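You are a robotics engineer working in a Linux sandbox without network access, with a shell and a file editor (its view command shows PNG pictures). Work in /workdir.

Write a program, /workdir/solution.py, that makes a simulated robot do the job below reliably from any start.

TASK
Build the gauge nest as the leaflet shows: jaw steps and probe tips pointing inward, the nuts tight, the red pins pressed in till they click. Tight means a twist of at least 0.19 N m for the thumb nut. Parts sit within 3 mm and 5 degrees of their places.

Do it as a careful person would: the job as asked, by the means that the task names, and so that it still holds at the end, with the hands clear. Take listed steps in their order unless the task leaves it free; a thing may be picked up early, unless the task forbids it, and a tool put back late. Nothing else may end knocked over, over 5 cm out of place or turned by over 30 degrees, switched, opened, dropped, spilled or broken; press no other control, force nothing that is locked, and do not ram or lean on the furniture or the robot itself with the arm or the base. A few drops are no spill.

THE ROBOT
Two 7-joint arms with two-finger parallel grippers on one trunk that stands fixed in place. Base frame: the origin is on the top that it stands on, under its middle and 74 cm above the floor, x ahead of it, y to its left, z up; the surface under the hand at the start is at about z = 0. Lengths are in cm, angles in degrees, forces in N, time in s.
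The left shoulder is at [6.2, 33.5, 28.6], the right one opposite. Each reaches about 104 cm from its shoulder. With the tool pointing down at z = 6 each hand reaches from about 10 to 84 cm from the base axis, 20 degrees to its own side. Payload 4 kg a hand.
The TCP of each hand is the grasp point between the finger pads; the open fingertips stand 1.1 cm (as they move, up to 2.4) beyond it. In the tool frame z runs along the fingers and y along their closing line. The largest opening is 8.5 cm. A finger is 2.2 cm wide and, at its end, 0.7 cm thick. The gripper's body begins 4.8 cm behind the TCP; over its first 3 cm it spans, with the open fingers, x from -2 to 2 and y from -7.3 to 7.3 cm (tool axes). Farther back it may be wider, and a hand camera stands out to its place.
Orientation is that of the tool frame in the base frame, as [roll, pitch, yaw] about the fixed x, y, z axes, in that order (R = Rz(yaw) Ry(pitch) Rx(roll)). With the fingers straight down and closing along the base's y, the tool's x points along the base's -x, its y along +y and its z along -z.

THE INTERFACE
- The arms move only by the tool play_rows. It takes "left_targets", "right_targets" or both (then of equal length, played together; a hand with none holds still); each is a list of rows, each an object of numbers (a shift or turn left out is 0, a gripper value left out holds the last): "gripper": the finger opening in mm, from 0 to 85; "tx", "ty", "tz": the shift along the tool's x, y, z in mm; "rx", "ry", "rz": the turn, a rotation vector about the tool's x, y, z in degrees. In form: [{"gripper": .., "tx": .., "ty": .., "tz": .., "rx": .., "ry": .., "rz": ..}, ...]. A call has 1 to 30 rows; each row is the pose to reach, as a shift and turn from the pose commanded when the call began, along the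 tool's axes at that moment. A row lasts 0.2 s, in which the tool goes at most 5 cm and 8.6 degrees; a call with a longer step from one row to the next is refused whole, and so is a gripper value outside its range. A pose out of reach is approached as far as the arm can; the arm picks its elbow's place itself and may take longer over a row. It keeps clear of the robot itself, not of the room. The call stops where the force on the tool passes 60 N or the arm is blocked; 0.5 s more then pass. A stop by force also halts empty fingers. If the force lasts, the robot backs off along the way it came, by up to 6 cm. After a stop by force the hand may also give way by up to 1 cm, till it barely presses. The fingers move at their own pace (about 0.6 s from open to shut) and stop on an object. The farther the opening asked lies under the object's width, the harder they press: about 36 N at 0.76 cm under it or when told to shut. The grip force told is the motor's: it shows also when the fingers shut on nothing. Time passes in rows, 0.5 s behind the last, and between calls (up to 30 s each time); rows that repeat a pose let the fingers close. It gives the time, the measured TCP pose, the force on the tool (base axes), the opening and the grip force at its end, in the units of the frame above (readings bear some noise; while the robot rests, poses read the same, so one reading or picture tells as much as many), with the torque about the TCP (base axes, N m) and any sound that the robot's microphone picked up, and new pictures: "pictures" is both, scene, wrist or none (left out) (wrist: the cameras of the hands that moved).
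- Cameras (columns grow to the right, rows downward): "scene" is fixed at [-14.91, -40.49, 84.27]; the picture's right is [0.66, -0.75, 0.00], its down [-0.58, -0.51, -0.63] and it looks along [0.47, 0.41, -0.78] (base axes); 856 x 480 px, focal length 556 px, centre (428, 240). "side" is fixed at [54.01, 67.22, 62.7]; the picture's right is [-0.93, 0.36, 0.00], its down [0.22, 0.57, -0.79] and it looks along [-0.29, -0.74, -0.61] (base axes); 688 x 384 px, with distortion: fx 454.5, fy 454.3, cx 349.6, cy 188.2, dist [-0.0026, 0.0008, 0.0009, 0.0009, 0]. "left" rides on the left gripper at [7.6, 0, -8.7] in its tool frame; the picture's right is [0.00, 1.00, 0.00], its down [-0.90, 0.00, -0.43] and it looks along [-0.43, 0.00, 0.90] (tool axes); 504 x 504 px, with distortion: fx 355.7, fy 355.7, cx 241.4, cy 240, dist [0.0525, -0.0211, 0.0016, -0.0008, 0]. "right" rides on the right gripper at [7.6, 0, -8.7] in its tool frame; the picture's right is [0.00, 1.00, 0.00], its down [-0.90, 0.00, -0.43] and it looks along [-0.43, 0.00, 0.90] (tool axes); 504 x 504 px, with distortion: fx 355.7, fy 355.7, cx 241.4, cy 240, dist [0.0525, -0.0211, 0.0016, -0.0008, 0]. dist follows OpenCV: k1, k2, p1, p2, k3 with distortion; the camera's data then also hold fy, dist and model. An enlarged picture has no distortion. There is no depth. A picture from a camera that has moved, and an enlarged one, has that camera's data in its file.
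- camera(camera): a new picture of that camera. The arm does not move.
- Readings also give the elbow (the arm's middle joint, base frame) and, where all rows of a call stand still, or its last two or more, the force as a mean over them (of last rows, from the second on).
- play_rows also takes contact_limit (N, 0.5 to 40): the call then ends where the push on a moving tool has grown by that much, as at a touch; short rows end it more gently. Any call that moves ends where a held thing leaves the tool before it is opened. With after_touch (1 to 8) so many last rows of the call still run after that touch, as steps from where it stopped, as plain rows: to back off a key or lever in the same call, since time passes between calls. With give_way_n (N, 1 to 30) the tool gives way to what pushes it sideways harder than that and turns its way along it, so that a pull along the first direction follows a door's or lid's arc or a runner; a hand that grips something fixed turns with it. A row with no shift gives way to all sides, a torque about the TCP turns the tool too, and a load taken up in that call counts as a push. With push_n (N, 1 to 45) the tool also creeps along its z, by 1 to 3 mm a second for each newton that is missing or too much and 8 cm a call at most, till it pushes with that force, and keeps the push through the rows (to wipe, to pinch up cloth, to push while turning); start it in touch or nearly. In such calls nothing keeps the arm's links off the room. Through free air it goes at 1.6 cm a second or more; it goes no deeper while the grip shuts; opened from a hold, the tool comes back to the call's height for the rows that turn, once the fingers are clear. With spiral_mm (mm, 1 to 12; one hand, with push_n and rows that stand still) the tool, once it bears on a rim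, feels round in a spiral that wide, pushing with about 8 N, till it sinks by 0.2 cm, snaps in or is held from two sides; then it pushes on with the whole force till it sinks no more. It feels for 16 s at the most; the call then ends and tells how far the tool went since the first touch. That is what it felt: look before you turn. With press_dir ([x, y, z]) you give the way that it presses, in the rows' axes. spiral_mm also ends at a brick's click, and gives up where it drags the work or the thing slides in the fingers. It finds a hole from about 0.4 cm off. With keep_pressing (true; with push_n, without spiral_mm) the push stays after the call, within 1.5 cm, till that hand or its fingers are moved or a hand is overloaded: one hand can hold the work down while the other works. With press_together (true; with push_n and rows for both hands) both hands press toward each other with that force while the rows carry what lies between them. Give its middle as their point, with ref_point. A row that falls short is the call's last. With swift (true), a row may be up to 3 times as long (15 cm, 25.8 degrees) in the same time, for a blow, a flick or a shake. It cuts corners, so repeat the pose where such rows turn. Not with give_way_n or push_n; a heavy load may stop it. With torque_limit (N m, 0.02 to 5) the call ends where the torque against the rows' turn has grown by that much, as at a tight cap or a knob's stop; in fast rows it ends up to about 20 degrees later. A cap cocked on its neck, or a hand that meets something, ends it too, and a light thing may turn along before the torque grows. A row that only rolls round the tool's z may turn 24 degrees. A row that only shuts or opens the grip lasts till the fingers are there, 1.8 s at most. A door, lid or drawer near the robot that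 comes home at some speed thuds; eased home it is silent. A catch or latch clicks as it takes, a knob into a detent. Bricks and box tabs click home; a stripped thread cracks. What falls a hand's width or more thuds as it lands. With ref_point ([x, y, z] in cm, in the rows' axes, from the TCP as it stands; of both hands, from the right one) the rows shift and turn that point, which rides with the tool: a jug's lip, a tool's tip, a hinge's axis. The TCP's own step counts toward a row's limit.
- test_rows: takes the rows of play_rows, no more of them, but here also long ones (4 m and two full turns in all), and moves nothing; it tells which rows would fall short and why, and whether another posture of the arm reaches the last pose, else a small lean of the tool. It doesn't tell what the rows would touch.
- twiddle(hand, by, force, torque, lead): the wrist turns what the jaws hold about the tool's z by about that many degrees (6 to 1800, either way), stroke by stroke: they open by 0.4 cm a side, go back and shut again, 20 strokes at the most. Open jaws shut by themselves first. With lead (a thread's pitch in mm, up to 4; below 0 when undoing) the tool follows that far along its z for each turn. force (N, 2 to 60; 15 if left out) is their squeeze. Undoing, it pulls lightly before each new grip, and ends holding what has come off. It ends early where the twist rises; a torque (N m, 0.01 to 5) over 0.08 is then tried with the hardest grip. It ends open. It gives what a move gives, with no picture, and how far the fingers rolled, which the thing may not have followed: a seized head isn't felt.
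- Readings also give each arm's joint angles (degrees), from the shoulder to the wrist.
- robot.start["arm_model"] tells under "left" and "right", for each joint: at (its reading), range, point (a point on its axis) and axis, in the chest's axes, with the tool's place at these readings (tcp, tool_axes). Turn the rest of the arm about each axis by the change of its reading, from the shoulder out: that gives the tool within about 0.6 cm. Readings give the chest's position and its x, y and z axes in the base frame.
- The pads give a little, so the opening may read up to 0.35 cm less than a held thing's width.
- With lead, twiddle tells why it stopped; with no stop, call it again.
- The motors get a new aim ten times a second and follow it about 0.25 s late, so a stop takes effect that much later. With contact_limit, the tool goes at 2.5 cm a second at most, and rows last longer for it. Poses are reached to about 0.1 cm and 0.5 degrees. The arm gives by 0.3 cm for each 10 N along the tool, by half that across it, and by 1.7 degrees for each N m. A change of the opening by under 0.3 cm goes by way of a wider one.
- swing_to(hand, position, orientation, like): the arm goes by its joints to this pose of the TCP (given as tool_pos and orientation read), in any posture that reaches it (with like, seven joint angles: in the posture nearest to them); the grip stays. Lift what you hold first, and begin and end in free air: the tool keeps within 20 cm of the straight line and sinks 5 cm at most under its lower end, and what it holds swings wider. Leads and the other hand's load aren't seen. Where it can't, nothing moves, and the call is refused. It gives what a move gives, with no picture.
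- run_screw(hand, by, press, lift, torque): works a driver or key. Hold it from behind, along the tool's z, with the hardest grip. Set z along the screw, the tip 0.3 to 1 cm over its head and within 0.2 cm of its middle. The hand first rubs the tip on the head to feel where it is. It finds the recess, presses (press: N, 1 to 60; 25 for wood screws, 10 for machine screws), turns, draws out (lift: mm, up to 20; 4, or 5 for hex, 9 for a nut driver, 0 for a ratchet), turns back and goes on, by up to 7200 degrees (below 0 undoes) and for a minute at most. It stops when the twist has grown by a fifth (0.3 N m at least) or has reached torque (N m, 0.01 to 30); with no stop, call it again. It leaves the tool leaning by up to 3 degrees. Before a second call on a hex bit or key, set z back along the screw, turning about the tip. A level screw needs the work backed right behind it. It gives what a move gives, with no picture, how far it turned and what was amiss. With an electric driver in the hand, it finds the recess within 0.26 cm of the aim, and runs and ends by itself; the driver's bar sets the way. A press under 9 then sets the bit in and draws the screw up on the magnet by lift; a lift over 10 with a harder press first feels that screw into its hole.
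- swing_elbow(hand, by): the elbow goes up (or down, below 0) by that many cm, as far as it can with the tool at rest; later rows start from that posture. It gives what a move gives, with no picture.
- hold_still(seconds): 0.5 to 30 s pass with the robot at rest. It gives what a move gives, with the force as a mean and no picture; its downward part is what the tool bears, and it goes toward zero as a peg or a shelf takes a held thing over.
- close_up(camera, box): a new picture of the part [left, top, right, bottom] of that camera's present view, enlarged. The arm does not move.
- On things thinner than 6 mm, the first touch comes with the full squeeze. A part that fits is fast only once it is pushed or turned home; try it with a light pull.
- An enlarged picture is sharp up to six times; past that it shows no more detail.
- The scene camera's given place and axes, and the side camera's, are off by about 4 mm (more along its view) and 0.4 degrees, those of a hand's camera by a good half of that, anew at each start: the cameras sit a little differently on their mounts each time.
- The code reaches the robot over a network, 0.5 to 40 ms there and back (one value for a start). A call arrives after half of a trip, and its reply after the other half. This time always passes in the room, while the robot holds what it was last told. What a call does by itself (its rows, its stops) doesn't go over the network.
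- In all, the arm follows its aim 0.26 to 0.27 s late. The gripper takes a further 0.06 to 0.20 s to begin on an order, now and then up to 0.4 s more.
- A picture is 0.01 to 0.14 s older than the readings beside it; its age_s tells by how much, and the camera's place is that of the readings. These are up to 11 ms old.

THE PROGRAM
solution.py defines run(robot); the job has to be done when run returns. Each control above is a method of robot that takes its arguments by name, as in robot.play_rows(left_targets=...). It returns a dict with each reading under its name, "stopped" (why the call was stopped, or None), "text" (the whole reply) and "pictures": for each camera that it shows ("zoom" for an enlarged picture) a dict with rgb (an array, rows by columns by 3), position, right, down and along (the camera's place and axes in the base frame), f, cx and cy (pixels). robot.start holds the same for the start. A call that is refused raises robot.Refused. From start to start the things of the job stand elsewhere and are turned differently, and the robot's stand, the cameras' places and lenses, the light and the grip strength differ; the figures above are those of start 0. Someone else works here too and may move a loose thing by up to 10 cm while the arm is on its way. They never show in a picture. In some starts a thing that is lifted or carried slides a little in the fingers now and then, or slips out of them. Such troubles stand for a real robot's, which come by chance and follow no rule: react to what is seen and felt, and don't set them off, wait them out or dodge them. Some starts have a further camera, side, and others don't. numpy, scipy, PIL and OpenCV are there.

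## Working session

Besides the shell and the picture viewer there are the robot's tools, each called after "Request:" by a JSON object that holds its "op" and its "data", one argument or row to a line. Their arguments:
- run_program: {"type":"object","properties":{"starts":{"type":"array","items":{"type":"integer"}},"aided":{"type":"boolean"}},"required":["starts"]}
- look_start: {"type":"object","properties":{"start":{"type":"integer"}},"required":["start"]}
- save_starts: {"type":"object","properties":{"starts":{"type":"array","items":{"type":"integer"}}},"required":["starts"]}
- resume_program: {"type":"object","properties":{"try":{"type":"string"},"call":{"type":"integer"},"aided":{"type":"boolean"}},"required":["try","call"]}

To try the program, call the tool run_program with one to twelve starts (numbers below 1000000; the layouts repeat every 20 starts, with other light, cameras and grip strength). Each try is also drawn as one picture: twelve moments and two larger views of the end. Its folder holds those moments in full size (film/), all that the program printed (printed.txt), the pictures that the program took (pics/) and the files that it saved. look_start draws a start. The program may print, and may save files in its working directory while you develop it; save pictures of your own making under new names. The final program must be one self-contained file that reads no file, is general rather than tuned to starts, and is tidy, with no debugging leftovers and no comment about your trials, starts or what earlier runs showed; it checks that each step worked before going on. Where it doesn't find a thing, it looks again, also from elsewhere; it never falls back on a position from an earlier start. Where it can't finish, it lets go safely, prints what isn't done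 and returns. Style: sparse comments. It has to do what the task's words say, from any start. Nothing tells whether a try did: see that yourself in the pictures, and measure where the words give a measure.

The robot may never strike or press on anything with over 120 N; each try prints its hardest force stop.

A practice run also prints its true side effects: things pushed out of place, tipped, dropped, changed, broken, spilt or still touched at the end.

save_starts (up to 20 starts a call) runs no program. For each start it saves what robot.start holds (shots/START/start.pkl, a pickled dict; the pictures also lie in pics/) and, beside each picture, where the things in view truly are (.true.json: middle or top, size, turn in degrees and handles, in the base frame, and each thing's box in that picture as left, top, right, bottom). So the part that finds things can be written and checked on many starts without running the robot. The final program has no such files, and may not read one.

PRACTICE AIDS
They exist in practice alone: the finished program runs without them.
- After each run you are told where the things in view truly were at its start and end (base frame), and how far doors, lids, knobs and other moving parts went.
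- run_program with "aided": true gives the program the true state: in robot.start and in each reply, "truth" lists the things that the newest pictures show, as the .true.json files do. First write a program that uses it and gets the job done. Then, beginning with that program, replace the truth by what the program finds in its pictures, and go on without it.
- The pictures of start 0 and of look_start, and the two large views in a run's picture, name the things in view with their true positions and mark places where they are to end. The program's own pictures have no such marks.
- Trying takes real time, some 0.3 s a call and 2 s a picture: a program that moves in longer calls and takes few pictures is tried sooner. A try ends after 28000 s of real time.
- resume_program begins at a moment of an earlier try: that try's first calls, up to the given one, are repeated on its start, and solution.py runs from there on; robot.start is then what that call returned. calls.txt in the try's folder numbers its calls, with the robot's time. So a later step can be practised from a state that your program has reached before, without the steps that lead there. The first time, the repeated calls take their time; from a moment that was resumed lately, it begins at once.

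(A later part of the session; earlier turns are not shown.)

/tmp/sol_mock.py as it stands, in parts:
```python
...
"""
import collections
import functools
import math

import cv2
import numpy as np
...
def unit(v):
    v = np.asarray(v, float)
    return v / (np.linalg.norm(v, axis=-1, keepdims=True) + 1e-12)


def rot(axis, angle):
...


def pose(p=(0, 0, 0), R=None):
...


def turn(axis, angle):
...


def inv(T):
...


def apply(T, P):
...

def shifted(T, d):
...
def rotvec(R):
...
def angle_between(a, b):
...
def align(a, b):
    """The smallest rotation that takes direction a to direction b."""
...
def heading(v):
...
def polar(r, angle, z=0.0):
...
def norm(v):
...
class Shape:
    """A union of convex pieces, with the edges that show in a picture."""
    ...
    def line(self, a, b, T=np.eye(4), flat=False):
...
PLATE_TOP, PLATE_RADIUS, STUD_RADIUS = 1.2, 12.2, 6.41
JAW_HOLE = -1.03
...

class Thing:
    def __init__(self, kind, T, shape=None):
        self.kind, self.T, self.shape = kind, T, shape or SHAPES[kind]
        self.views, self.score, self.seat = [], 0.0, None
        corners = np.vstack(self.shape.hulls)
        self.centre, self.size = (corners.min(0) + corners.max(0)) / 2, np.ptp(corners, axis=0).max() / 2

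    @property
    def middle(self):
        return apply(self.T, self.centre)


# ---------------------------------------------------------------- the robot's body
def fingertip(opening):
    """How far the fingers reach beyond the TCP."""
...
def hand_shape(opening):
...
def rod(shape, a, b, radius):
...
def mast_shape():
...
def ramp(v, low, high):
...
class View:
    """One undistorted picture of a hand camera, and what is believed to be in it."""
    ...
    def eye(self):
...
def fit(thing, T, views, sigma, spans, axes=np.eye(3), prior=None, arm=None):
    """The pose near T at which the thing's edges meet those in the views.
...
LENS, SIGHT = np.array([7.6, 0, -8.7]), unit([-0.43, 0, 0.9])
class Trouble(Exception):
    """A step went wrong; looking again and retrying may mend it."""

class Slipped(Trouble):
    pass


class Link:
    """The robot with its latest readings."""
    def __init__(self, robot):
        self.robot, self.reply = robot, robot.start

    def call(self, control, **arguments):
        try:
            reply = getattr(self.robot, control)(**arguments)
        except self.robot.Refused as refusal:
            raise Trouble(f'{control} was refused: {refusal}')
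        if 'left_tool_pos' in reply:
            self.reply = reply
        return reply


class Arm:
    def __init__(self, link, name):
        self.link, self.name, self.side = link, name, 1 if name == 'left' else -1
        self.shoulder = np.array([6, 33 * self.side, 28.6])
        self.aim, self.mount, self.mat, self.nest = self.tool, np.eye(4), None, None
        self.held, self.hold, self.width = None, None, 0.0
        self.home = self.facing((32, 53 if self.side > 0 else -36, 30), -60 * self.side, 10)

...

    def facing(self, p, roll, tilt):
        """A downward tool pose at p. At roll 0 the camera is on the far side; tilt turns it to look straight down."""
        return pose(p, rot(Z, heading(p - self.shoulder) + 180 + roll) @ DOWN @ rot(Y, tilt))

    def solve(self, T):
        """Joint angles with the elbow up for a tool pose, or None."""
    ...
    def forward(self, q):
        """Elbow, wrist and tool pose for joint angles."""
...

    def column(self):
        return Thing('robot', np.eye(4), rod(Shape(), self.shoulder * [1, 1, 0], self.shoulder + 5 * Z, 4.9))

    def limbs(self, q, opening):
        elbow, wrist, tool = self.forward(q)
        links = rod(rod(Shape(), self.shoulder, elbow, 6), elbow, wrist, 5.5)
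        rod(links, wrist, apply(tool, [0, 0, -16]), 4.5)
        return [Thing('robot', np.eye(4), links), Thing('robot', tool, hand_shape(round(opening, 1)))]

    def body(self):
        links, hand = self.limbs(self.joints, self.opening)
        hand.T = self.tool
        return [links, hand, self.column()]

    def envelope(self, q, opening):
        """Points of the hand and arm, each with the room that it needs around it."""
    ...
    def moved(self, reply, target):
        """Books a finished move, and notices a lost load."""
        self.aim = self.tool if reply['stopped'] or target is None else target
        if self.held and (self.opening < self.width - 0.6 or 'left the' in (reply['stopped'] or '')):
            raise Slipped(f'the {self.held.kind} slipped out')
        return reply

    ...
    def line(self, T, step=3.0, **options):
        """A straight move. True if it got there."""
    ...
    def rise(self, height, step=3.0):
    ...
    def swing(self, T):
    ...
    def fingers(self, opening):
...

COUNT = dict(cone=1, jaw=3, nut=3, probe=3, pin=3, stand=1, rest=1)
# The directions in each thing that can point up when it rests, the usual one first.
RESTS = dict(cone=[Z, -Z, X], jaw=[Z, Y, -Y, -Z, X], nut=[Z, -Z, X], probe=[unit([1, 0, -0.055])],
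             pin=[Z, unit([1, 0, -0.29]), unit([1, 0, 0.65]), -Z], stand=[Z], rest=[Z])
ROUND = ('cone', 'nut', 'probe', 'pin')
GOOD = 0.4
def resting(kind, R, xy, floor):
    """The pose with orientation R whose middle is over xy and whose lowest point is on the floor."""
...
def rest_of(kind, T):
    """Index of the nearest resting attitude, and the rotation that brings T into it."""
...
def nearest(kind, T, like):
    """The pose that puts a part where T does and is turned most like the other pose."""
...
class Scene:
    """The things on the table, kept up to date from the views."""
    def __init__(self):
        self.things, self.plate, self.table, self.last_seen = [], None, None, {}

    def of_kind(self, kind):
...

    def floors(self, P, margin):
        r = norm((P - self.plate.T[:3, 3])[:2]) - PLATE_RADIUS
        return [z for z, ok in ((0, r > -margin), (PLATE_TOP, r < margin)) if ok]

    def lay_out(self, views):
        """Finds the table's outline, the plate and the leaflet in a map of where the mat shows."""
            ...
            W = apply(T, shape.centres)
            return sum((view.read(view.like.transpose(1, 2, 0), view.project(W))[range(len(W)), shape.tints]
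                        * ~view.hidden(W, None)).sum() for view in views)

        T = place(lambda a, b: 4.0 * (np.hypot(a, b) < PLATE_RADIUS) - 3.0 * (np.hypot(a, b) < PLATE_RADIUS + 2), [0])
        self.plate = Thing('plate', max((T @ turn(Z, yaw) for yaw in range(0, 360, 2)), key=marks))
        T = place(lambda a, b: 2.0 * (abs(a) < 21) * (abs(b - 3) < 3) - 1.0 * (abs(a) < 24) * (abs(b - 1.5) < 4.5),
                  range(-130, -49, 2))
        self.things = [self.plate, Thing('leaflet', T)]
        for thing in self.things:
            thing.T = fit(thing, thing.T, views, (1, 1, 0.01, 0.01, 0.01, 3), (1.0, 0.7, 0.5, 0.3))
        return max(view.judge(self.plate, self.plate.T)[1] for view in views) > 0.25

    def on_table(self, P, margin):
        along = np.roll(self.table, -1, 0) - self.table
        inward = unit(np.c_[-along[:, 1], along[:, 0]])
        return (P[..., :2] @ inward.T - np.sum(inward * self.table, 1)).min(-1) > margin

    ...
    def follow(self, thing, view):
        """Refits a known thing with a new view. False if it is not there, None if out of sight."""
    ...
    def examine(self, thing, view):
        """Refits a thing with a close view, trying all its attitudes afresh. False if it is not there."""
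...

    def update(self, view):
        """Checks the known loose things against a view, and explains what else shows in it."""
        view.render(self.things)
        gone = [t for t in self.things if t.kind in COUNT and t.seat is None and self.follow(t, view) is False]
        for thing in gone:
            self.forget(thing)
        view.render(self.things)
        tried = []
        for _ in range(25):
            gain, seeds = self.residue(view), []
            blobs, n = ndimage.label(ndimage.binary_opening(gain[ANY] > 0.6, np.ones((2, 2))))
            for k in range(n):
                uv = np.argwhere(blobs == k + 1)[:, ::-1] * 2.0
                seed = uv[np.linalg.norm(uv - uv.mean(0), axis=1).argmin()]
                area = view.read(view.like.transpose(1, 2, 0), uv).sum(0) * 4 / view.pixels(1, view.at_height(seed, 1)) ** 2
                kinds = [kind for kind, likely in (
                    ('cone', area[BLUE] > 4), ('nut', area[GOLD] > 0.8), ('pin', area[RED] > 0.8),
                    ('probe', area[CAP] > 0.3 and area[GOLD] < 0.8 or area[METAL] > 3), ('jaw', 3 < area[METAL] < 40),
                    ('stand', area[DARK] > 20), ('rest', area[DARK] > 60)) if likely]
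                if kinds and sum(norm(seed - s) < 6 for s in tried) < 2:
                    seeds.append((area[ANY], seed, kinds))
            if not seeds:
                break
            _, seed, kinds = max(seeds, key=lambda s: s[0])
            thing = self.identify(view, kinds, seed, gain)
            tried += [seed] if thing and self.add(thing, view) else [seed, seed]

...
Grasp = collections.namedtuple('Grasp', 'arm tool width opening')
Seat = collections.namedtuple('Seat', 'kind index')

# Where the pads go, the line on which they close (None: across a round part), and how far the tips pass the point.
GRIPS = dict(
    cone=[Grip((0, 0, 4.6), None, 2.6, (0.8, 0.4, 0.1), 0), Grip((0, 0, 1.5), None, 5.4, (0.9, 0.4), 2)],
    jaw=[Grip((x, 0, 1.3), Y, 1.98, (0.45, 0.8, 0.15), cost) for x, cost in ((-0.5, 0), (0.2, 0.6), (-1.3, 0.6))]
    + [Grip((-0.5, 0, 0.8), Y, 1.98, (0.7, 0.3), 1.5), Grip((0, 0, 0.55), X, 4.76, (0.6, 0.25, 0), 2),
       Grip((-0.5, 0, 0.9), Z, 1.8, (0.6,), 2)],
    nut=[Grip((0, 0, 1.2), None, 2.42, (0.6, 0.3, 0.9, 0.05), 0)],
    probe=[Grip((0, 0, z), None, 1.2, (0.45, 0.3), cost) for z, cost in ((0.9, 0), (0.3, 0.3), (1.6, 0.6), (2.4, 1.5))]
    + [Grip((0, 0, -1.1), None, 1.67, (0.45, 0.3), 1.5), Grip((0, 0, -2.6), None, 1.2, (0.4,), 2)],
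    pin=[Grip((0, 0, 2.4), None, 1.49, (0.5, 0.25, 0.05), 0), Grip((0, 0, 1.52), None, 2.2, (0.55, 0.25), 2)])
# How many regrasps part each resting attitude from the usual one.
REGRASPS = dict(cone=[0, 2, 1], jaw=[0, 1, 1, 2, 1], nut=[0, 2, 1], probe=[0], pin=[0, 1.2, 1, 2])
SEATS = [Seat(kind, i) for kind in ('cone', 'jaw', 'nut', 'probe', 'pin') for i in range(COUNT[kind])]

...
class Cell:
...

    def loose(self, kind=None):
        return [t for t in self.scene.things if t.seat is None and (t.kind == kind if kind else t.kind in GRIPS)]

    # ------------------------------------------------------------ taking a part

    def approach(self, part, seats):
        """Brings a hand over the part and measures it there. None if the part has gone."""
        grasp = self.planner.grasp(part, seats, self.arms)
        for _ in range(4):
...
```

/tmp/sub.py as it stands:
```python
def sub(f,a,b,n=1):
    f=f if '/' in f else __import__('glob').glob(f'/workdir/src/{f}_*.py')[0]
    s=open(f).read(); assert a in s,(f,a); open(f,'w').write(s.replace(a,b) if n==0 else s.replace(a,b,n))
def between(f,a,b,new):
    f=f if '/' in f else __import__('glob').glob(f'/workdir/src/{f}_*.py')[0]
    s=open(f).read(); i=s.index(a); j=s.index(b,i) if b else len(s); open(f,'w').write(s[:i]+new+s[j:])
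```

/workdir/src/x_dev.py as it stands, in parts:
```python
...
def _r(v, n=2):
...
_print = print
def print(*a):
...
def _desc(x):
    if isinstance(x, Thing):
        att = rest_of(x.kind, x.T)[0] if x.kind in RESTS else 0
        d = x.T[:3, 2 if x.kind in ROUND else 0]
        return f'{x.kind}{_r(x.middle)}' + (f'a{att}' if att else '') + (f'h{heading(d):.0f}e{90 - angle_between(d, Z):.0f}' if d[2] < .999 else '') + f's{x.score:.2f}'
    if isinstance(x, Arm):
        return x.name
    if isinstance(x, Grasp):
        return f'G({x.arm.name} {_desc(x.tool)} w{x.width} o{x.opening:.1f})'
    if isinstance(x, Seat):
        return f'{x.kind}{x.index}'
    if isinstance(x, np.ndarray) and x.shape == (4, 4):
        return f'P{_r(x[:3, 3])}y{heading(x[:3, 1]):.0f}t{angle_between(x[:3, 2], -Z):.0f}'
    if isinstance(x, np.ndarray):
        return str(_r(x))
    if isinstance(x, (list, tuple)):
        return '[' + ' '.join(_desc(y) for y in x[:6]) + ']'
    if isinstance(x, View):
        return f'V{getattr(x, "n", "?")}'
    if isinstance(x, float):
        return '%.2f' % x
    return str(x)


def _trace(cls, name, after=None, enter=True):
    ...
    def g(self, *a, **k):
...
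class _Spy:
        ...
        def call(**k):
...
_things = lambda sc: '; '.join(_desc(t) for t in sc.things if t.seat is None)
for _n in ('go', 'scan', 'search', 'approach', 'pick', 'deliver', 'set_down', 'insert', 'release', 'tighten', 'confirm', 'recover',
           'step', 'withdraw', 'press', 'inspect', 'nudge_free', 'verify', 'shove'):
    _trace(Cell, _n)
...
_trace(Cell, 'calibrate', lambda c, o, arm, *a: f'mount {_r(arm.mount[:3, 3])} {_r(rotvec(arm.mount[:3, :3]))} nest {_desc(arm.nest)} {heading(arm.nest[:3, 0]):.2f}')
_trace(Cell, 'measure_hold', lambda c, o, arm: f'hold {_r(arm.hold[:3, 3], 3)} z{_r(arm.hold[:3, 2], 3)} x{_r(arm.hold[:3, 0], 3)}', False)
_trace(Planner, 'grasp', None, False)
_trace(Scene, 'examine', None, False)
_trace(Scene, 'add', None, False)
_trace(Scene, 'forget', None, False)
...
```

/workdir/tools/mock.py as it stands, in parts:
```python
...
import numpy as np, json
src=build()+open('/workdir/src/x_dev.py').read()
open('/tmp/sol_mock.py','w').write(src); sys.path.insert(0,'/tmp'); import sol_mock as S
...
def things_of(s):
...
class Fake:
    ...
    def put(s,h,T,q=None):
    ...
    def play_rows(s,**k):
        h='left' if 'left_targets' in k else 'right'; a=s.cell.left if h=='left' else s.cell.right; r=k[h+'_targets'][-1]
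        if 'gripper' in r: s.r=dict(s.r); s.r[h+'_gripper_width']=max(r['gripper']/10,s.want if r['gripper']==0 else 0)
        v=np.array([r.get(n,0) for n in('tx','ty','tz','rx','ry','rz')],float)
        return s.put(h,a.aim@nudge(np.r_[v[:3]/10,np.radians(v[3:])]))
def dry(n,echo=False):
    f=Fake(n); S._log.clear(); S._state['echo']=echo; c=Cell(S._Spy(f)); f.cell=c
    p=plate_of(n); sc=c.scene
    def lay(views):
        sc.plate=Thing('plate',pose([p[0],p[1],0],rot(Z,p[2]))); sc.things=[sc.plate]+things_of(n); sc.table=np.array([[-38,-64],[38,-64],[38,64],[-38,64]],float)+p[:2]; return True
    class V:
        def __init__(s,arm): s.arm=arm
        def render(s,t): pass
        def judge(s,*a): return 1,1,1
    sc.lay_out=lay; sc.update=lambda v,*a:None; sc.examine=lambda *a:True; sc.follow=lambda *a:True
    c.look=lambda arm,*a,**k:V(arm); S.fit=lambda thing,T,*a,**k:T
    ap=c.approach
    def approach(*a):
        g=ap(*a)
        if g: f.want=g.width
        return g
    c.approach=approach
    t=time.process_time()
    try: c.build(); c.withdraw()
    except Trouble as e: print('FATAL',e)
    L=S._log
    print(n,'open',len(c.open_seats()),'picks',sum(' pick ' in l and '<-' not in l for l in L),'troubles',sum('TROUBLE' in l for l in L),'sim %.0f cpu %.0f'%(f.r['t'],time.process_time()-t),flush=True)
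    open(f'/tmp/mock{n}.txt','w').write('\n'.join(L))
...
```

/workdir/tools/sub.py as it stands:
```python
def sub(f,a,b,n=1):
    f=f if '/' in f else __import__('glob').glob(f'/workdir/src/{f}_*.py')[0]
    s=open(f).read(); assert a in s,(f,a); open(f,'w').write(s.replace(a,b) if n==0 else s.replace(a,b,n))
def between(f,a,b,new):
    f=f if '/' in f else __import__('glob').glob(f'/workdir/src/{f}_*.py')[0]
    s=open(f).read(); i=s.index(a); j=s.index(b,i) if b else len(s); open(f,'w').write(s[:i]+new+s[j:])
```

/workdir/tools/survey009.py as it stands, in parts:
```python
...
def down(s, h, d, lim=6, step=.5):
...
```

```bash
cd /workdir; export OMP_NUM_THREADS=1 OPENBLAS_NUM_THREADS=1; cat > src/f_plan.py <<'EOF'


# ---------------------------------------------------------------- grasps and places

Grip = collections.namedtuple('Grip', 'point axis width depths cost')
Grasp = collections.namedtuple('Grasp', 'arm tool hover width opening')

# Where the pads go, the line on which they close (None: across a round part), and how far the tips pass the point.
GRIPS = dict(
    cone=[Grip((0, 0, 4.6), None, 2.6, (0.8, 0.4, 0.1), 0), Grip((0, 0, 1.5), None, 5.4, (0.9, 0.4), 2)],
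    jaw=[Grip((x, 0, z), Y, 1.98, (0.45, 0.8, 0.15), along + up)
         for x, along in ((-0.5, 0), (0.3, 0.6), (-1.3, 0.6)) for z, up in ((1.3, 0), (0.9, 1), (0.5, 1.5))]
    + [Grip((0, y, z), X, 4.76, (0.6, 0.25), 2) for y in (0, -0.4, 0.4) for z in (0.7, 0.3)]
    + [Grip((-0.5, y, 0.9), Z, 1.8, (0.5,), 2) for y in (-0.4, 0.4)],
    nut=[Grip((0, 0, 1.2), None, 2.42, (0.6, 0.3, 0.9, 0.05), 0)]
    + [Grip((0, 0, z), None, 2.42, (0.45, 0.25), 2.5) for z in (0.8, 1.55)],
    probe=[Grip((0, 0, z), None, 1.2, (0.45, 0.3, 0.15), cost)
           for z, cost in ((0.9, 0), (0.3, 0.5), (1.6, 0.6), (2.4, 1.5), (-2.6, 2), (-3.4, 3))]
    + [Grip((0, 0, -1.1), None, 1.67, (0.45, 0.3, 0.15), 1.5)],
    pin=[Grip((0, 0, 2.4), None, 1.49, (0.5, 0.25, 0.05), 0), Grip((0, 0, 1.52), None, 2.2, (0.55, 0.25), 2)])
# How many regrasps part each resting attitude from the usual one.
REGRASPS = dict(cone=[0, 2, 1], jaw=[0, 1, 1, 2, 1], nut=[0, 2, 1], probe=[0], pin=[0, 1.2, 1, 2])


def lean(T):
    return angle_between(T[:3, 2], -Z)


def apart(A, B):
    """Distance and angle between two poses."""
    return norm(A[:3, 3] - B[:3, 3]), norm(rotvec(A[:3, :3].T @ B[:3, :3]))


def close(A, B, distance, angle):
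    return bool(np.all(np.less(apart(A, B), (distance, angle))))


def spins(kind, hold, T):
    """The poses that put a part where T does, with a round part turned so that the fingers close level."""
    if kind not in ROUND:
        return [T]
    if abs(T[2, 2]) > 0.99:
        return [T @ turn(Z, a) for a in range(0, 360, 15)]
    a = heading(np.cross(Z, T[:3, 2]) @ T[:3, :3]) - heading(hold[1, :3])
    return [T @ turn(Z, a), T @ turn(Z, a + 180)]


def strain(q):
    """Cost of a posture close to a joint limit or to a stretched wrist."""
    return float(ramp(abs(q[5]), 22, 4) * 2 + ramp(abs(q[6]), 120, 160) + ramp(q[3], 130, 141) + ramp(q[3], 45, 22)
                 + ramp(abs(q[5]), 95, 110))


def travel(a, b):
    return float(np.abs(a - b).max()) / 200


def gaps(P, slack, things):
    """For each thing near the points, its pieces' distances from them."""
    out, slack = [], np.zeros(len(P)) + slack
    for thing in things:
        local = apply(inv(thing.T), P)
        near = np.linalg.norm(local, axis=1) - slack < thing.shape.reach + 1.5
        if near.any():
            out.append(thing.shape.gaps(local[near], slack[near], 1.5))
    return [np.array(g) for g in out if g]


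def least(found):
    return min((g.min() for g in found), default=1.5)


def cramp(found):
    return float(sum(1.2 * np.exp(-g.min() / 0.3) + 0.1 * np.exp(-g / 0.3).sum() for g in found))


class Planner:
    def __init__(self, scene, arms):
        self.scene, self.arms, self.tried = scene, arms, []
        self.mast = Thing('robot', np.eye(4), mast_shape())
        self.fixed = {arm: [self.mast, arm.column, other.column] + other.limbs(other.solve(other.home), 8.5)
                      for arm, other in (arms, arms[::-1])}

    def obstacles(self, arm, skip):
        return self.fixed[arm] + [t for t in self.scene.things if t is not skip]

    def room(self, arm, q, opening, skip=None, load=np.zeros((0, 3))):
        """The gaps around an arm and its load in a posture."""
        P, slack = arm.envelope(q, opening)
        P, slack = np.vstack([P, load]), np.r_[slack, np.zeros(len(load))]
        found = gaps(P, slack, self.obstacles(arm, skip)) + [(P[:, 2] - slack).min(keepdims=True) - 0.15]
        if self.scene.table is not None:
            low, high = self.scene.table.min(0) - [12, 3], self.scene.table.max(0) + [-2, 3]
            found.append((np.minimum(P[:, :2] - low, high - P[:, :2]).min(1) - slack).min(keepdims=True))
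        return found

    def crowding(self, arm, T, opening, skip=None, margin=-0.1):
        """Cost of what comes close to the arm at a tool pose; infinite inside the margin or out of reach."""
        q = arm.solve(T)
        if q is None:
            return math.inf
        found = self.room(arm, q, opening, skip)
        return math.inf if least(found) < margin else cramp(found) + 4 * (least(found) < 0.05)

    def clear_way(self, arm, a, b):
        def clearance(q):
            load = apply(arm.forward(q)[2] @ arm.hold, arm.held.shape.points[::3]) if arm.held else np.zeros((0, 3))
            return least(self.room(arm, q, arm.opening, arm.held, load))

        postures = np.linspace(a, b, 3 + int(np.abs(a - b).max() / 3))
        first, last = clearance(a) - 0.1, clearance(b) - 0.1
        return last > -0.1 and all(clearance(q) > min(0.8, first + 4 * travel(a, q), last + 4 * travel(q, b))
                                   for q in postures[1:-1])

    def exits(self, arm, T, q):
        """Clear ways from a pose to more open ones: up, then in toward the shoulder."""
        yield [], q
        inward = unit((arm.shoulder - T[:3, 3]) * [1, 1, 0])
        for up, back in ((3, 0), (7, 0), (12, 0), (20, 0), (7, 8), (14, 16), (22, 26)):
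            poses = [shifted(T, 3 * Z)] * (back > 0) + [shifted(T, up * Z + back * inward)]
            qs = [q] + [arm.solve(P) for P in poses]
            if all(b is not None for b in qs) and all(self.clear_way(arm, a, b) for a, b in zip(qs, qs[1:])):
                yield poses, qs[-1]

    def route(self, arm, T):
        """The poses through which an arm swings to T without a touch, or None."""
        q = arm.solve(T)
        if q is None:
            return None
        if self.clear_way(arm, arm.joints, q):
            return [T]
        starts, ends = list(self.exits(arm, arm.aim, arm.joints)), list(self.exits(arm, T, q))
        ways = [(travel(arm.joints, a) + travel(a, b) + travel(b, q) + 0.1 * len(out + back), a, b, out + back[::-1])
                for out, a in starts for back, b in ends]
        ways.sort(key=lambda w: w[0])
        return next((way + [T] for _, a, b, way in ways if self.clear_way(arm, a, b)), None)

    def vantage(self, arm, point, distance, rolls=range(-150, 151, 30), tilts=(12, 0, 24, -12, 36, -24)):
        """The handiest tool pose from which the camera looks at a point, or None."""
        found = []
        for roll in rolls:
            for k, tilt in enumerate(tilts):
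                T = arm.facing(point, roll, tilt)
                T = shifted(T, -T[:3, :3] @ (LENS + distance * SIGHT))
                q = arm.solve(T)
                if q is not None:
                    found.append((0.2 * k + strain(q) + travel(q, arm.joints) + self.shunned(T), T))
        found.sort(key=lambda f: f[0])
        return next((T for _, T in found if self.crowding(arm, T, 8.5, margin=1.4) < math.inf), None)

    def shunned(self, tool):
        return 2.0 * sum(norm(tool[:3, 3] - T[:3, 3]) < 2.5 and close(tool, T, 2.5, 20) for T in self.tried)

    def spots(self, arm, part):
        """A few free places on the table that both this arm and the right one reach well."""
        P = np.stack(np.meshgrid(np.arange(10, 60, 2.0), np.arange(-45, 50, 2.0), [0.0]), -1).reshape(-1, 3)
        P = P[self.scene.on_table(P, 10)]
        taken = np.vstack([apply(t.T, t.shape.points[::2])[:, :2] for t in self.scene.things if t is not part])
        room = np.minimum(cKDTree(taken).query(P[:, :2])[0] - (3 if part.kind == 'probe' else 1),
                          np.linalg.norm(P, axis=1) - 14)
        worth = np.minimum(room, 6) - 0.03 * np.linalg.norm(P - part.middle, axis=1)
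        worth -= 9 * (np.linalg.norm(P - self.scene.plate.T[:3, 3], axis=1) < PLATE_RADIUS + 4)
        worth -= 9 * (apply(inv(self.scene.leaflet.T), P)[:, 1] > -3)
        for a in (arm, self.arms[1]):
            worth -= 0.4 * np.maximum(abs(np.linalg.norm((P - a.shoulder)[:, :2], axis=1) - 47) - 13, 0)
        chosen = []
        for i in np.argsort(-worth):
            if len(chosen) < 3 and room[i] > 2.5 and all(norm(P[i] - p) > 8 for p, _ in chosen):
                chosen.append((P[i], 0.5 * (worth.max() - worth[i])))
        return chosen

    def goals(self, arm, part, seats):
        """Where a part may go, as (cost, pose, seat): its free seats, or else the table."""
        out = []
        for seat in seats:
            T = arm.nest @ seat_pose(seat)
            if least(gaps(apply(T, part.shape.points), 0, [t for t in self.scene.loose() if t is not part])) > 0.1:
                out.append((0.0, T, seat))
        regrasps = REGRASPS[part.kind][rest_of(part.kind, part.T)[0]]
        for spot, cost in self.spots(arm, part):
            for up, steps in zip(RESTS[part.kind], REGRASPS[part.kind]):
                for yaw in range(0, 360, 360 if part.kind in ROUND and abs(up[2]) > 0.99 else 30):
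                    if steps <= regrasps:
                        T = resting(part.kind, rot(Z, yaw) @ align(up, Z), spot, 0)
                        out.append(((6 + 3 * part.moves) * bool(seats) + 12 * steps + cost, T, None))
        return out

    def placement(self, arm, part, hold, width, goals, start=None, bound=math.inf):
        """The cheapest (cost, part pose, seat) among the goals for a part held so."""
        found, best = [], (bound, None, None)
        hand = hand_shape(round(width + 0.5, 1)).points
        for cost, goal, seat in goals:
            for T in spins(part.kind, hold, goal) if cost < bound else ():
                tool = T @ inv(hold)
                drop = 0 if seat else max(0, 0.3 - apply(tool, hand)[:, 2].min())
                q = arm.solve(shifted(tool, drop * Z)) if tool[2, 2] < -0.45 and drop <= 0.7 else None
                if q is not None and not (drop and part.kind == 'pin'):
                    extra = (lean(tool) / (25 if seat else 45)) ** 2 + 4 * drop + strain(q) + self.shunned(tool)
                    found.append((cost + extra + (0 if start is None else travel(q, start)), shifted(T, drop * Z), seat))
        for cost, T, seat in sorted(found, key=lambda f: f[0]):
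            if cost >= best[0]:
                break
            tool = T @ inv(hold)
            cost += self.crowding(arm, tool, width + 0.5, part, -0.03)
            if cost < best[0] and self.crowding(arm, shifted(tool, 6 * Z), width + 0.5, part, 0.5) < math.inf:
                best = cost, T, seat
        return best

    @staticmethod
    def approaches(part):
        """All ways to set the pads on a part, as (cost, tool pose, width)."""
        R = part.T[:3, :3]
        for grip in GRIPS[part.kind]:
            if grip.axis is None:
                level = heading(np.cross(Z, R[:, 2]) @ R)
                lines = [R @ polar(1, level + a) for a in range(0, 360, 15)]
            else:
                lines = [R @ grip.axis, -R @ grip.axis]
            point = apply(part.T, grip.point)
            for y in (y for y in lines if abs(y[2]) < 0.72):
                for tilt in (0, 12, -12, 24, -24, 35, -35, 45, -45, 56, -56):
                    z = rot(y, tilt) @ unit(y * y[2] - Z)
                    x = np.cross(y, z)
                    for k, depth in enumerate(grip.depths):
                        for off in (0, -0.5, 0.5)[:1 if part.kind == 'probe' else 3]:
                            cost = grip.cost + 0.25 * k + 1.5 * (depth < 0.2) + 2 * abs(off) + 3 * abs(y[2])
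                            p = point + off * x - z * (fingertip(grip.width) - depth)
                            yield cost + (tilt / 35) ** 2, pose(p, np.c_[x, y, z]), grip.width

    def hover(self, arm, tool, opening, part):
        """A pose from which the camera sees the part and the hand has a clear run down to it, or None."""
        low = shifted(tool, 2.3 * Z)
        for up, back in ((6, 6), (8, 2), (3, 8), (7, 0)):
            T = shifted(tool, up * Z - back * tool[:3, 2])
            if self.crowding(arm, T, 8.5, margin=0.6) < math.inf and all(
                    self.crowding(arm, P, opening, part, 0.0) < math.inf for P in (low, (low + T) / 2)):
                return T
        return None

    def grasp(self, part, seats, arms):
        """The best way to take a part, judged together with putting it where it has to go."""
        goals = {arm: self.goals(arm, part, seats) for arm in arms}
        onward, best = {}, (55.0, None)
        for base, tool, width in sorted(self.approaches(part), key=lambda a: a[0]):
            if base + min(onward.values(), default=0) >= best[0]:
                break
            hand = apply(tool, hand_shape(round(width + 0.16, 2)).points)
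            if hand[:, 2].min() < 0.12 or least(gaps(hand, 0, [part])) < 0.05:
                continue
            hold = inv(tool) @ part.T
            for arm in arms:
                q, key = arm.solve(tool), (arm, *np.rint(8 * hold[:3, 2 if part.kind in ROUND else 0:]).ravel())
                if q is None:
                    continue
                cost = base + strain(q) + travel(q, arm.joints) + self.shunned(tool)
                if cost + onward.get(key, 0) >= best[0] or self.crowding(arm, tool, width + 0.16, part) == math.inf:
                    continue
                near, opening = min((self.crowding(arm, tool, width + extra, part) + dear, width + extra)
                                    for extra, dear in ((1.5, 0), (0.9, 0.4), (0.5, 1.2)))
                if cost + near < best[0] and key not in onward:
                    onward[key] = self.placement(arm, part, hold, width, goals[arm], bound=best[0])[0]
                cost += near + onward.get(key, math.inf)
                hover = self.hover(arm, tool, opening, part) if cost < best[0] else None
                if hover is not None:
                    best = cost, Grasp(arm, tool, hover, width, opening)
        return best[1]

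    def shove(self, part):
        """A push with shut fingers that takes a part into the open, as (arm, first tool pose, shift), or None."""
        P, middle, found = apply(part.T, part.shape.points), part.middle, []
        others = [self.mast] + [a.column for a in self.arms] + [t for t in self.scene.things if t is not part]
        upper, now = P[P[:, 2] > middle[2]], min(least(gaps(P, 0, others)), 0)
        for angle, length in itertools.product(range(0, 360, 15), (5, 3)):
            way = polar(1, angle)
            side = np.cross(Z, way)
            if not self.scene.on_table(middle + length * way, 6) or any(
                    least(gaps(P + s * way + 0.1 * Z, 0, others)) < now - 0.1 for s in np.arange(0.5, length, 0.5)):
                continue
            worth = cramp([g - 1 for g in gaps(upper + length * way, 0, others)]) / 10 - 0.1 * length
            for off, flip, tilt, depth in itertools.product((0, 0.5, -0.5), (1, -1), (0, 25, -25), (0.45, 0.15)):
                R = rot(side, tilt) @ np.c_[flip * way, -flip * side, -Z]
                behind = -((P - middle) @ way)[abs((P - middle) @ side - off) < 1.5].min()
                tip = middle + off * side - (behind + 1.5 + 0.5 * (tilt < 0)) * way + (0.45 * (tilt != 0) - depth) * Z
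                found.append((worth + abs(off) + abs(tilt) / 25 - depth, pose(tip - fingertip(0) * R[:, 2], R),
                              (length + 0.4) * way))
        best = 20.0, None
        for cost, tool, shift in sorted(found, key=lambda f: f[0]):
            for arm in self.arms:
                total = cost + 2 * self.shunned(tool)
                for step in (0, shift, shift / 2, 6 * Z, shift + 6 * Z):
                    total += self.crowding(arm, shifted(tool, step), 0, part, 0.0) / 3 if total < best[0] else 0
                if total < best[0]:
                    best = total, (arm, tool, shift)
        return best[1]
EOF
cat > src/g_job.py <<'EOF'


# ---------------------------------------------------------------- the job

# Height above its seat at which a part first meets the plate's fittings, and up to which it counts as put on.
ENTRY = dict(cone=2.0, jaw=3.1, nut=1.3, probe=1.15, pin=1.35)
SETTLED = dict(cone=0.25, jaw=0.25, nut=1.07, probe=0.17, pin=0.95)
NUT_TORQUE, THREAD_LEAD, PIN_FORCE = 0.28, 1.0, 22
# Tool position, roll and tilt of the first look round.
SURVEY = dict(left=[((36, 42, 30), 0, 10), ((34, 12, 30), -60, 10), ((22, 4, 28), 0, 5)],
              right=[((40, -16, 32), 0, 15), ((24, -8, 28), 0, -8), ((34, -34, 30), 20, 0)])


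class Cell:
    def __init__(self, robot):
        self.link = Link(robot)
        self.arms = self.left, self.right = Arm(self.link, 'left'), Arm(self.link, 'right')
        self.scene = Scene()
        self.planner = Planner(self.scene, self.arms)

    # ------------------------------------------------------------ moving and looking

    def go(self, arm, T):
        """Takes an arm through free air to a pose, with the other arm out of the way."""
        other = self.arms[arm is self.left]
        if T is not arm.home and not other.parked:
            self.go(other, other.home)
        way = self.planner.route(arm, T)
        if way is None:
            self.planner.tried.append(T)
            raise Trouble(f'no free way for the {arm.name} arm')
        for P in way:
            arm.swing(P)

    def look(self, arm, point=None, radius=0.0):
        """The whole view of a hand's camera, or an enlarged part of it around a point."""
        box = [0, 0, 504, 504]
        if point is not None:
            q = apply(inv(arm.tool), point) - LENS
            depth = max(q @ SIGHT, 5)
            half = np.clip(355.7 * radius / depth, 50, 252)
            uv = [241.4, 240] + 355.7 * np.array([q[1], q @ np.cross(SIGHT, Y)]) / depth
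            u, v = np.clip(uv, half, 504 - half)
            box = [float(b) for b in (u - half, v - half, u + half, v + half)]
        picture = self.link.call('close_up', camera=arm.name, box=box)['pictures']['zoom']
        view = View(picture, arm, [self.planner.mast] + self.left.body() + self.right.body())
        view.render(self.scene.things)
        return view

    def look_at(self, arm, part):
        return self.look(arm, part.middle, part.size + 1.3)

    def visit(self, point, distance):
        """Points a camera at a place, from a side not used there before. Returns its arm."""
        for arm in sorted(self.arms, key=lambda a: 15 * a.parked + abs(norm((point - a.shoulder)[:2]) - 40)):
            T = self.planner.vantage(arm, point, distance)
            if T is not None:
                self.go(arm, T)
                self.planner.tried.append(T)
                if arm.opening < 8:
                    arm.fingers(8.5)
                return arm
        raise Trouble('a place cannot be looked at')

    def survey(self):
        views = []
        for arm in self.arms[::-1]:
            arm.line(shifted(arm.aim, [min(0, 42 - arm.aim[0, 3]), 0, max(0, 31 - arm.aim[2, 3])]))
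        with contextlib.suppress(Trouble):
            self.go(self.right, self.right.home)
        if not self.right.parked:
            self.go(self.left, self.left.home)
        for arm in self.arms:
            for p, roll, tilt in SURVEY[arm.name]:
                self.go(arm, arm.facing(np.array(p, float), roll, tilt))
                views.append(self.look(arm))
        if not self.scene.lay_out(views):
            raise Trouble('the base plate is not in sight')
        for arm in self.arms[::-1]:
            views += self.calibrate(arm, [v for v in views if v.arm is arm])
        self.scene.place_leaflet(views)
        for view in views:
            self.scene.update(view)

    def calibrate(self, arm, earlier):
        """Fits the plate's pose and the camera's true mount to views of the plate from all sides."""
        plate, views = self.scene.plate, []
        for roll, distance in ((-125, 21), (-45, 27), (35, 21), (125, 25)):
            T = self.planner.vantage(arm, plate.T[:3, 3], distance, (roll, roll - 20, roll + 20))
            if T is not None:
                with contextlib.suppress(Trouble):
                    self.go(arm, T)
                    views.append(self.look(arm))
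        for spans in ((0.8, 0.6, 0.4, 0.3), (0.2, 0.15, 0.1, 0.1)):
            for view in earlier + views:
                view.render(self.scene.things)
            plate.T = fit(plate, plate.T, earlier + views, (1, 1, 0.005, 0.02, 0.02, 3), spans, arm=arm)
        if len(views) < 2 or np.median([v.judge(plate, plate.T)[1] for v in views]) < GOOD:
            raise Trouble(f'the {arm.name} camera does not make out the plate')
        arm.nest = plate.T
        return views

    def search(self, kind):
        """Goes over the table, nearest to the last sighting first, until a loose part of the kind shows."""
        plate = self.scene.plate.T[:3, 3]
        start = self.scene.last_seen.get(kind, plate) * [1, 1, 0]
        grid = [np.array([x, y, 0.0]) for x in (8, 24, 40, 56) for y in range(-54, 60, 18)] + [plate, plate]
        grid = sorted((p for p in grid if self.scene.on_table(p, 2)), key=lambda p: norm(p - start))
        for point in [start, start] + grid:
            with contextlib.suppress(Trouble):
                self.scene.update(self.look(self.visit(point, 26)), kind)
            if self.scene.loose(kind):
                return
        raise Trouble(f'no loose {kind} is to be seen')

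    # ------------------------------------------------------------ taking a part

    def approach(self, part, seats, grasp):
        """Brings a hand over the part and measures it there. None if that changed the plan."""
        for _ in range(3):
            arm, tool = grasp.arm, grasp.tool
            try:
                self.go(arm, grasp.hover)
            except Trouble:
                self.planner.tried.append(tool)
                raise
            if arm.opening < 5:
                arm.fingers(6)
            self.scene.update(self.look(arm))
            if part not in self.scene.things or not self.scene.examine(part, self.look_at(arm, part)):
                return None
            grasp = self.planner.grasp(part, seats, [arm])
            if grasp is None or close(grasp.tool, tool, 2.5, 35):
                return grasp
        return None

    def pick(self, part, grasp):
        """Takes up a part. False if it has moved away meanwhile."""
        arm, tool, before = grasp.arm, grasp.tool, part.T
        arm.fingers(grasp.opening)
        there = arm.line(shifted(tool, 2.3 * Z))
        if there and (self.scene.follow(part, self.look_at(arm, part)) is False
                      or norm(part.middle - apply(before, part.centre)) > 0.8):
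            arm.rise(6)
            return False
        tool = nearest(part.kind, part.T, before) @ inv(before) @ tool
        if there:
            arm.line(tool, 0.5, contact_limit=6)
        hold = inv(tool) @ part.T
        hold[[0, 2], 3] = (inv(arm.tool) @ part.T)[[0, 2], 3]
        if norm(arm.tool[:3, 3] - tool[:3, 3]) < 0.3:
            arm.fingers(0)
            if -0.4 < arm.opening - grasp.width < 0.25:
                self.scene.things.remove(part)
                arm.held, arm.hold, arm.width = part, hold, grasp.width
                if arm.line(shifted(arm.aim, 1.5 * Z), 0.5, contact_limit=14):
                    return arm.rise(5.5)
                arm.held = None
                self.scene.things.append(part)
            arm.fingers(grasp.opening)
        self.planner.tried.append(tool)
        arm.rise(7)
        raise Trouble(f'the {part.kind} could not be taken')

    def measure_hold(self, arm):
        """Sees how the part sits between the pads. False if it cannot be made out."""
        part, tool = arm.held, arm.tool
        expected = tool @ arm.hold
        view = self.look(arm, apply(expected, part.centre), part.size + 1.3)
        axes, spans = tool[:3, :3], (0.3, 0.2, 0.12, 0.08, 0.05)
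        T = fit(part, expected, [view], (0.2, 0.02, 0.05, 0.4, 2, 0.4), spans, axes)
        _, score, length = view.judge(part, T)
        if score < 0.55 or norm(T[:3, 3] - expected[:3, 3]) > 0.2:
            pads = tool @ pose([0, 0, fingertip(arm.width) - 0.5])
            for x, z, a in itertools.product((-0.6, 0, 0.6), (-0.4, 0, 0.4), (-14, 0, 14)):
                start = pads @ pose([x, 0, z]) @ turn(Y, a) @ inv(pads) @ expected
                slid = fit(part, start, [view], (0.5, 0.02, 0.4, 0.4, 10, 0.4), (0.5,) + spans, axes, expected)
                verdict = view.judge(part, slid)
                if verdict[2] > max(length, 0) * 1.03:
                    T, (_, score, length) = slid, verdict
        if score > GOOD:
            arm.hold = inv(tool) @ T
        part.score = score
        return score > GOOD

    def free(self, part, seats):
        """Makes room round a part that cannot be taken: moves a neighbour away or pushes the part into the open."""
        arm = self.visit(part.middle, 22)
        self.scene.update(self.look(arm))
        if part not in self.scene.things or not self.scene.examine(part, self.look_at(arm, part)):
            return
        if part.setbacks < 2 and self.planner.grasp(part, seats, self.arms):
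            return
        P = apply(part.T, part.shape.points)
        for other in self.scene.loose():
            if other is not part and other.setbacks < 2 and least(gaps(P, 1.5, [other])) < 1.0:
                grasp = self.planner.grasp(other, [], self.arms)
                if grasp:
                    other.setbacks += 1
                    return self.move(other, [], grasp)
        push = self.planner.shove(part)
        if push is None:
            raise Trouble(f'no way to take the {part.kind}')
        arm, tool, shift = push
        self.planner.tried.append(tool)
        self.go(arm, shifted(tool, 6 * Z))
        arm.fingers(0)
        if arm.line(tool, 0.5, contact_limit=5):
            arm.line(shifted(tool, shift), 0.4, contact_limit=6)
            part.T, part.views = shifted(part.T, (arm.tool[:3, 3] - tool[:3, 3]) * [1, 1, 0]), []
            arm.line(shifted(arm.aim, -0.3 * unit(shift)))
        arm.rise(7)
        self.scene.update(self.look(self.visit(part.middle, 24)))

    # ------------------------------------------------------------ putting a part down

    def deliver(self, arm, seats):
        """Puts the held part into a seat, or down on the table if that cannot be done from this grip."""
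        part, misses = arm.held, 0
        for attempt in range(8):
            goals = self.planner.goals(arm, part, seats if attempt < 5 else [])
            _, goal, seat = self.planner.placement(arm, part, arm.hold, arm.width, goals, arm.joints)
            if goal is None:
                break
            planned = goal @ inv(arm.hold)
            try:
                self.go(arm, shifted(planned, (ENTRY[part.kind] + 1.2 if seat else 3.0) * Z))
            except Trouble:
                if arm.opening < arm.width - 0.6:
                    raise
                self.planner.tried.append(planned)
                continue
            seen = self.measure_hold(arm)
            goal = nearest(part.kind, goal, arm.tool @ arm.hold)
            tool = goal @ inv(arm.hold)
            if seat and not seen:
                self.planner.tried.append(planned)
            elif close(tool, planned, 1.5, 12) and self.planner.crowding(arm, tool, arm.width, part, -0.15) < math.inf:
                if self.insert(arm, tool, seat, misses > 0) if seat else self.set_down(arm, tool):
                    return self.release(arm, goal, seat)
                misses += 1
        raise Trouble(f'no place for the {part.kind}')

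    def set_down(self, arm, tool):
        self.planner.tried.append(tool)
        arm.held.moves += 1
        arm.line(shifted(tool, 0.5 * Z), 0.5, contact_limit=4)
        if norm(arm.tool[:3, 3] - tool[:3, 3]) > 0.8:
            arm.rise(4)
            return False
        arm.line(shifted(tool, -0.12 * Z), 0.06, contact_limit=2)
        return True

    def insert(self, arm, tool, seat, feel):
        """Lowers the held part into its seat, if asked feeling round for it. True if it went in."""
        entry, settled = ENTRY[seat.kind], SETTLED[seat.kind]

        def height():
            return arm.tool[2, 3] - tool[2, 3]

        def lower(to, step, force):
            return arm.line(shifted(arm.aim, (tool[2, 3] + to - arm.aim[2, 3]) * Z), step, contact_limit=force)

        above = shifted(tool, (entry + 0.25) * Z)
        arm.line(above)
        for _ in range(2):
            miss = (above[:3, 3] - arm.tool[:3, 3]) * [1, 1, 0]
            if norm(miss) > 0.06:
                arm.line(shifted(arm.aim, 0.7 * miss))
        if lower(entry - 0.35, 0.1, 4):
            lower(settled - 0.5, 0.16, 6)
        if height() > settled and feel:
            arm.push(8, 2, spiral_mm=3)
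            if settled < height() < entry - 0.3:
                lower(settled - 0.5, 0.16, 6)
        if height() < settled:
            return True
        arm.line(shifted(arm.aim, (entry + 1.0 - height()) * Z), 0.6)
        return False

    def release(self, arm, goal, seat):
        part, self.link.clicked = arm.held, False
        if seat and part.kind == 'pin':
            arm.push(PIN_FORCE)
        arm.held = None
        part.T, part.views, part.seat, part.setbacks = goal, [], seat, 0
        part.fast = self.link.clicked if part.kind == 'pin' else part.kind != 'nut'
        self.scene.things.append(part)
        arm.fingers(arm.width + 0.6)
        arm.rise(2, 0.7)
        arm.rise(6)
        if seat:
            self.confirm(arm, part)

    def move(self, part, seats, grasp):
        grasp = self.approach(part, seats, grasp)
        if grasp and self.pick(part, grasp):
            self.deliver(grasp.arm, seats)

    # ------------------------------------------------------------ making parts fast

    def over(self, part, height, opening, sweep=0):
        """Brings an upright hand over a seated part, clear for a roll of sweep degrees either way.

        Returns the arm and the pose at which its fingertips are at the height above the part's seat.
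        """
        found = []
        for arm, roll in itertools.product(self.arms, range(-150, 151, 15)):
            T = arm.facing(apply(arm.nest @ seat_pose(part.seat), (height + fingertip(opening)) * Z), roll, 0)
            poses = [T @ turn(Z, r) for r in range(-sweep, sweep + 1, 20)] + [shifted(T, 4 * Z)]
            cost = np.mean([self.planner.crowding(arm, P, opening, part) for P in poses])
            if cost < math.inf:
                cost += np.mean([strain(arm.solve(P)) for P in poses]) + travel(arm.solve(T), arm.joints)
                found.append((cost + self.planner.shunned(T), arm, T))
        if not found:
            raise Trouble(f'no room over the {part.kind}')
        _, arm, T = min(found, key=lambda f: f[0])
        self.planner.tried.append(T)
        self.go(arm, shifted(T, 4 * Z))
        arm.fingers(opening)
        return arm, T

    def tighten(self, nut):
        """Runs a nut down its stud until the twist reaches the set torque."""
        arm, T = self.over(nut, 1.2, 3.6, 80)
        if arm.line(T, 0.5, contact_limit=8):
            for _ in range(5):
                reply = arm.moved(self.link.call('twiddle', hand=arm.name, by=1800, force=15, torque=NUT_TORQUE,
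                                                 lead=THREAD_LEAD), None)
                nut.fast = 'rose to the torque' in reply['text']
                if nut.fast:
                    break
        return arm

    def press(self, pin):
        """Presses a pin with the shut fingertips until it clicks or is seen to be down."""
        arm, T = self.over(pin, 3.0, 0)
        self.link.clicked = False
        arm.line(T, 0.3, contact_limit=5)
        arm.push(PIN_FORCE + 8)
        pin.fast = self.link.clicked or arm.tool[2, 3] < T[2, 3] + 0.08
        return arm

    def fasten(self, part):
        part.setbacks += 1
        if part.setbacks > 3:
            raise Defeat(f'the {part.kind} does not come fast')
        arm = self.tighten(part) if part.kind == 'nut' else self.press(part)
        arm.rise(2, 0.7)
        arm.rise(6)
        self.confirm(arm, part)

    def confirm(self, arm, part):
        """Checks by eye, if need be from a second side, that a part sits in its seat."""
        views = []
        for _ in range(2):
            arm = self.visit(part.middle, 20) if views else arm
            views.append(self.look_at(arm, part))
            height = self.scene.height_in_seat(part, arm.nest, views)
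            if height is not None and height < (0.25 if part.fast else SETTLED[part.kind] + 0.2):
                return
        if height is not None and part.kind in ('nut', 'pin'):
            part.fast = False
        else:
            part.seat, part.fast = None, False
            self.scene.examine(part, views[-1])
        raise Trouble(f'the {part.kind} is not down in its seat')

    def verify(self):
        """Looks over the finished nest, and closer at any part that does not show well."""
        arm = self.visit(self.scene.plate.middle, 24)
        view = self.look(arm, self.scene.plate.middle, PLATE_RADIUS + 1)
        for part in [t for t in self.scene.things if t.seat]:
            height = self.scene.height_in_seat(part, arm.nest, [view])
            if height is None or height > 0.25:
                self.confirm(self.visit(part.middle, 20), part)

    # ------------------------------------------------------------ the order of work

    def undone(self):
        done = [t.seat for t in self.scene.things if t.fast]
        return [seat for seat in SEATS if seat not in done]

    def in_the_way(self, part):
        seats = [Thing(s.kind, self.scene.plate.T @ seat_pose(s)) for s in self.scene.open_seats()]
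        return least(gaps(apply(part.T, part.shape.points), 1.0, seats)) < 1.0

    def step(self):
        """Fastens a part, or moves one out of the way of the work or into its seat."""
        unfastened = [t for t in self.scene.things if t.seat and not t.fast]
        if unfastened:
            return self.fasten(unfastened[0])
        kind = self.undone()[0].kind
        if not self.scene.loose(kind):
            self.search(kind)
        blocking = [t for t in self.scene.loose() if self.in_the_way(t)]
        busy = min(self.arms, key=lambda a: a.parked)
        part = min(blocking + self.scene.loose(kind), key=lambda t: 30 * t.setbacks - 100 * (t in blocking)
                   - 50 * (t.kind != kind) + norm(t.middle - busy.shoulder) / 3)
        seats = [seat for seat in self.undone() if seat.kind == kind == part.kind]
        grasp = None if part.setbacks % 4 == 3 else self.planner.grasp(part, seats, self.arms)
        try:
            self.move(part, seats, grasp) if grasp else self.free(part, seats)
        finally:
            part.setbacks += part.seat is None and not part.moves or not grasp

    def let_go(self):
        """Sets down whatever the hands hold and lifts them clear."""
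        for arm in self.arms:
            if arm.held:
                self.scene.last_seen[arm.held.kind], arm.held = arm.tool[:3, 3], None
                if arm.opening > 0.5:
                    arm.line(shifted(arm.aim, -min(arm.aim[2, 3], 15) * Z), 0.5, contact_limit=4)
                arm.fingers(arm.width + 0.8)
            if arm.aim[2, 3] < 11:
                arm.rise(11 - arm.aim[2, 3])

    def build(self):
        self.survey()
        for _ in range(70):
            try:
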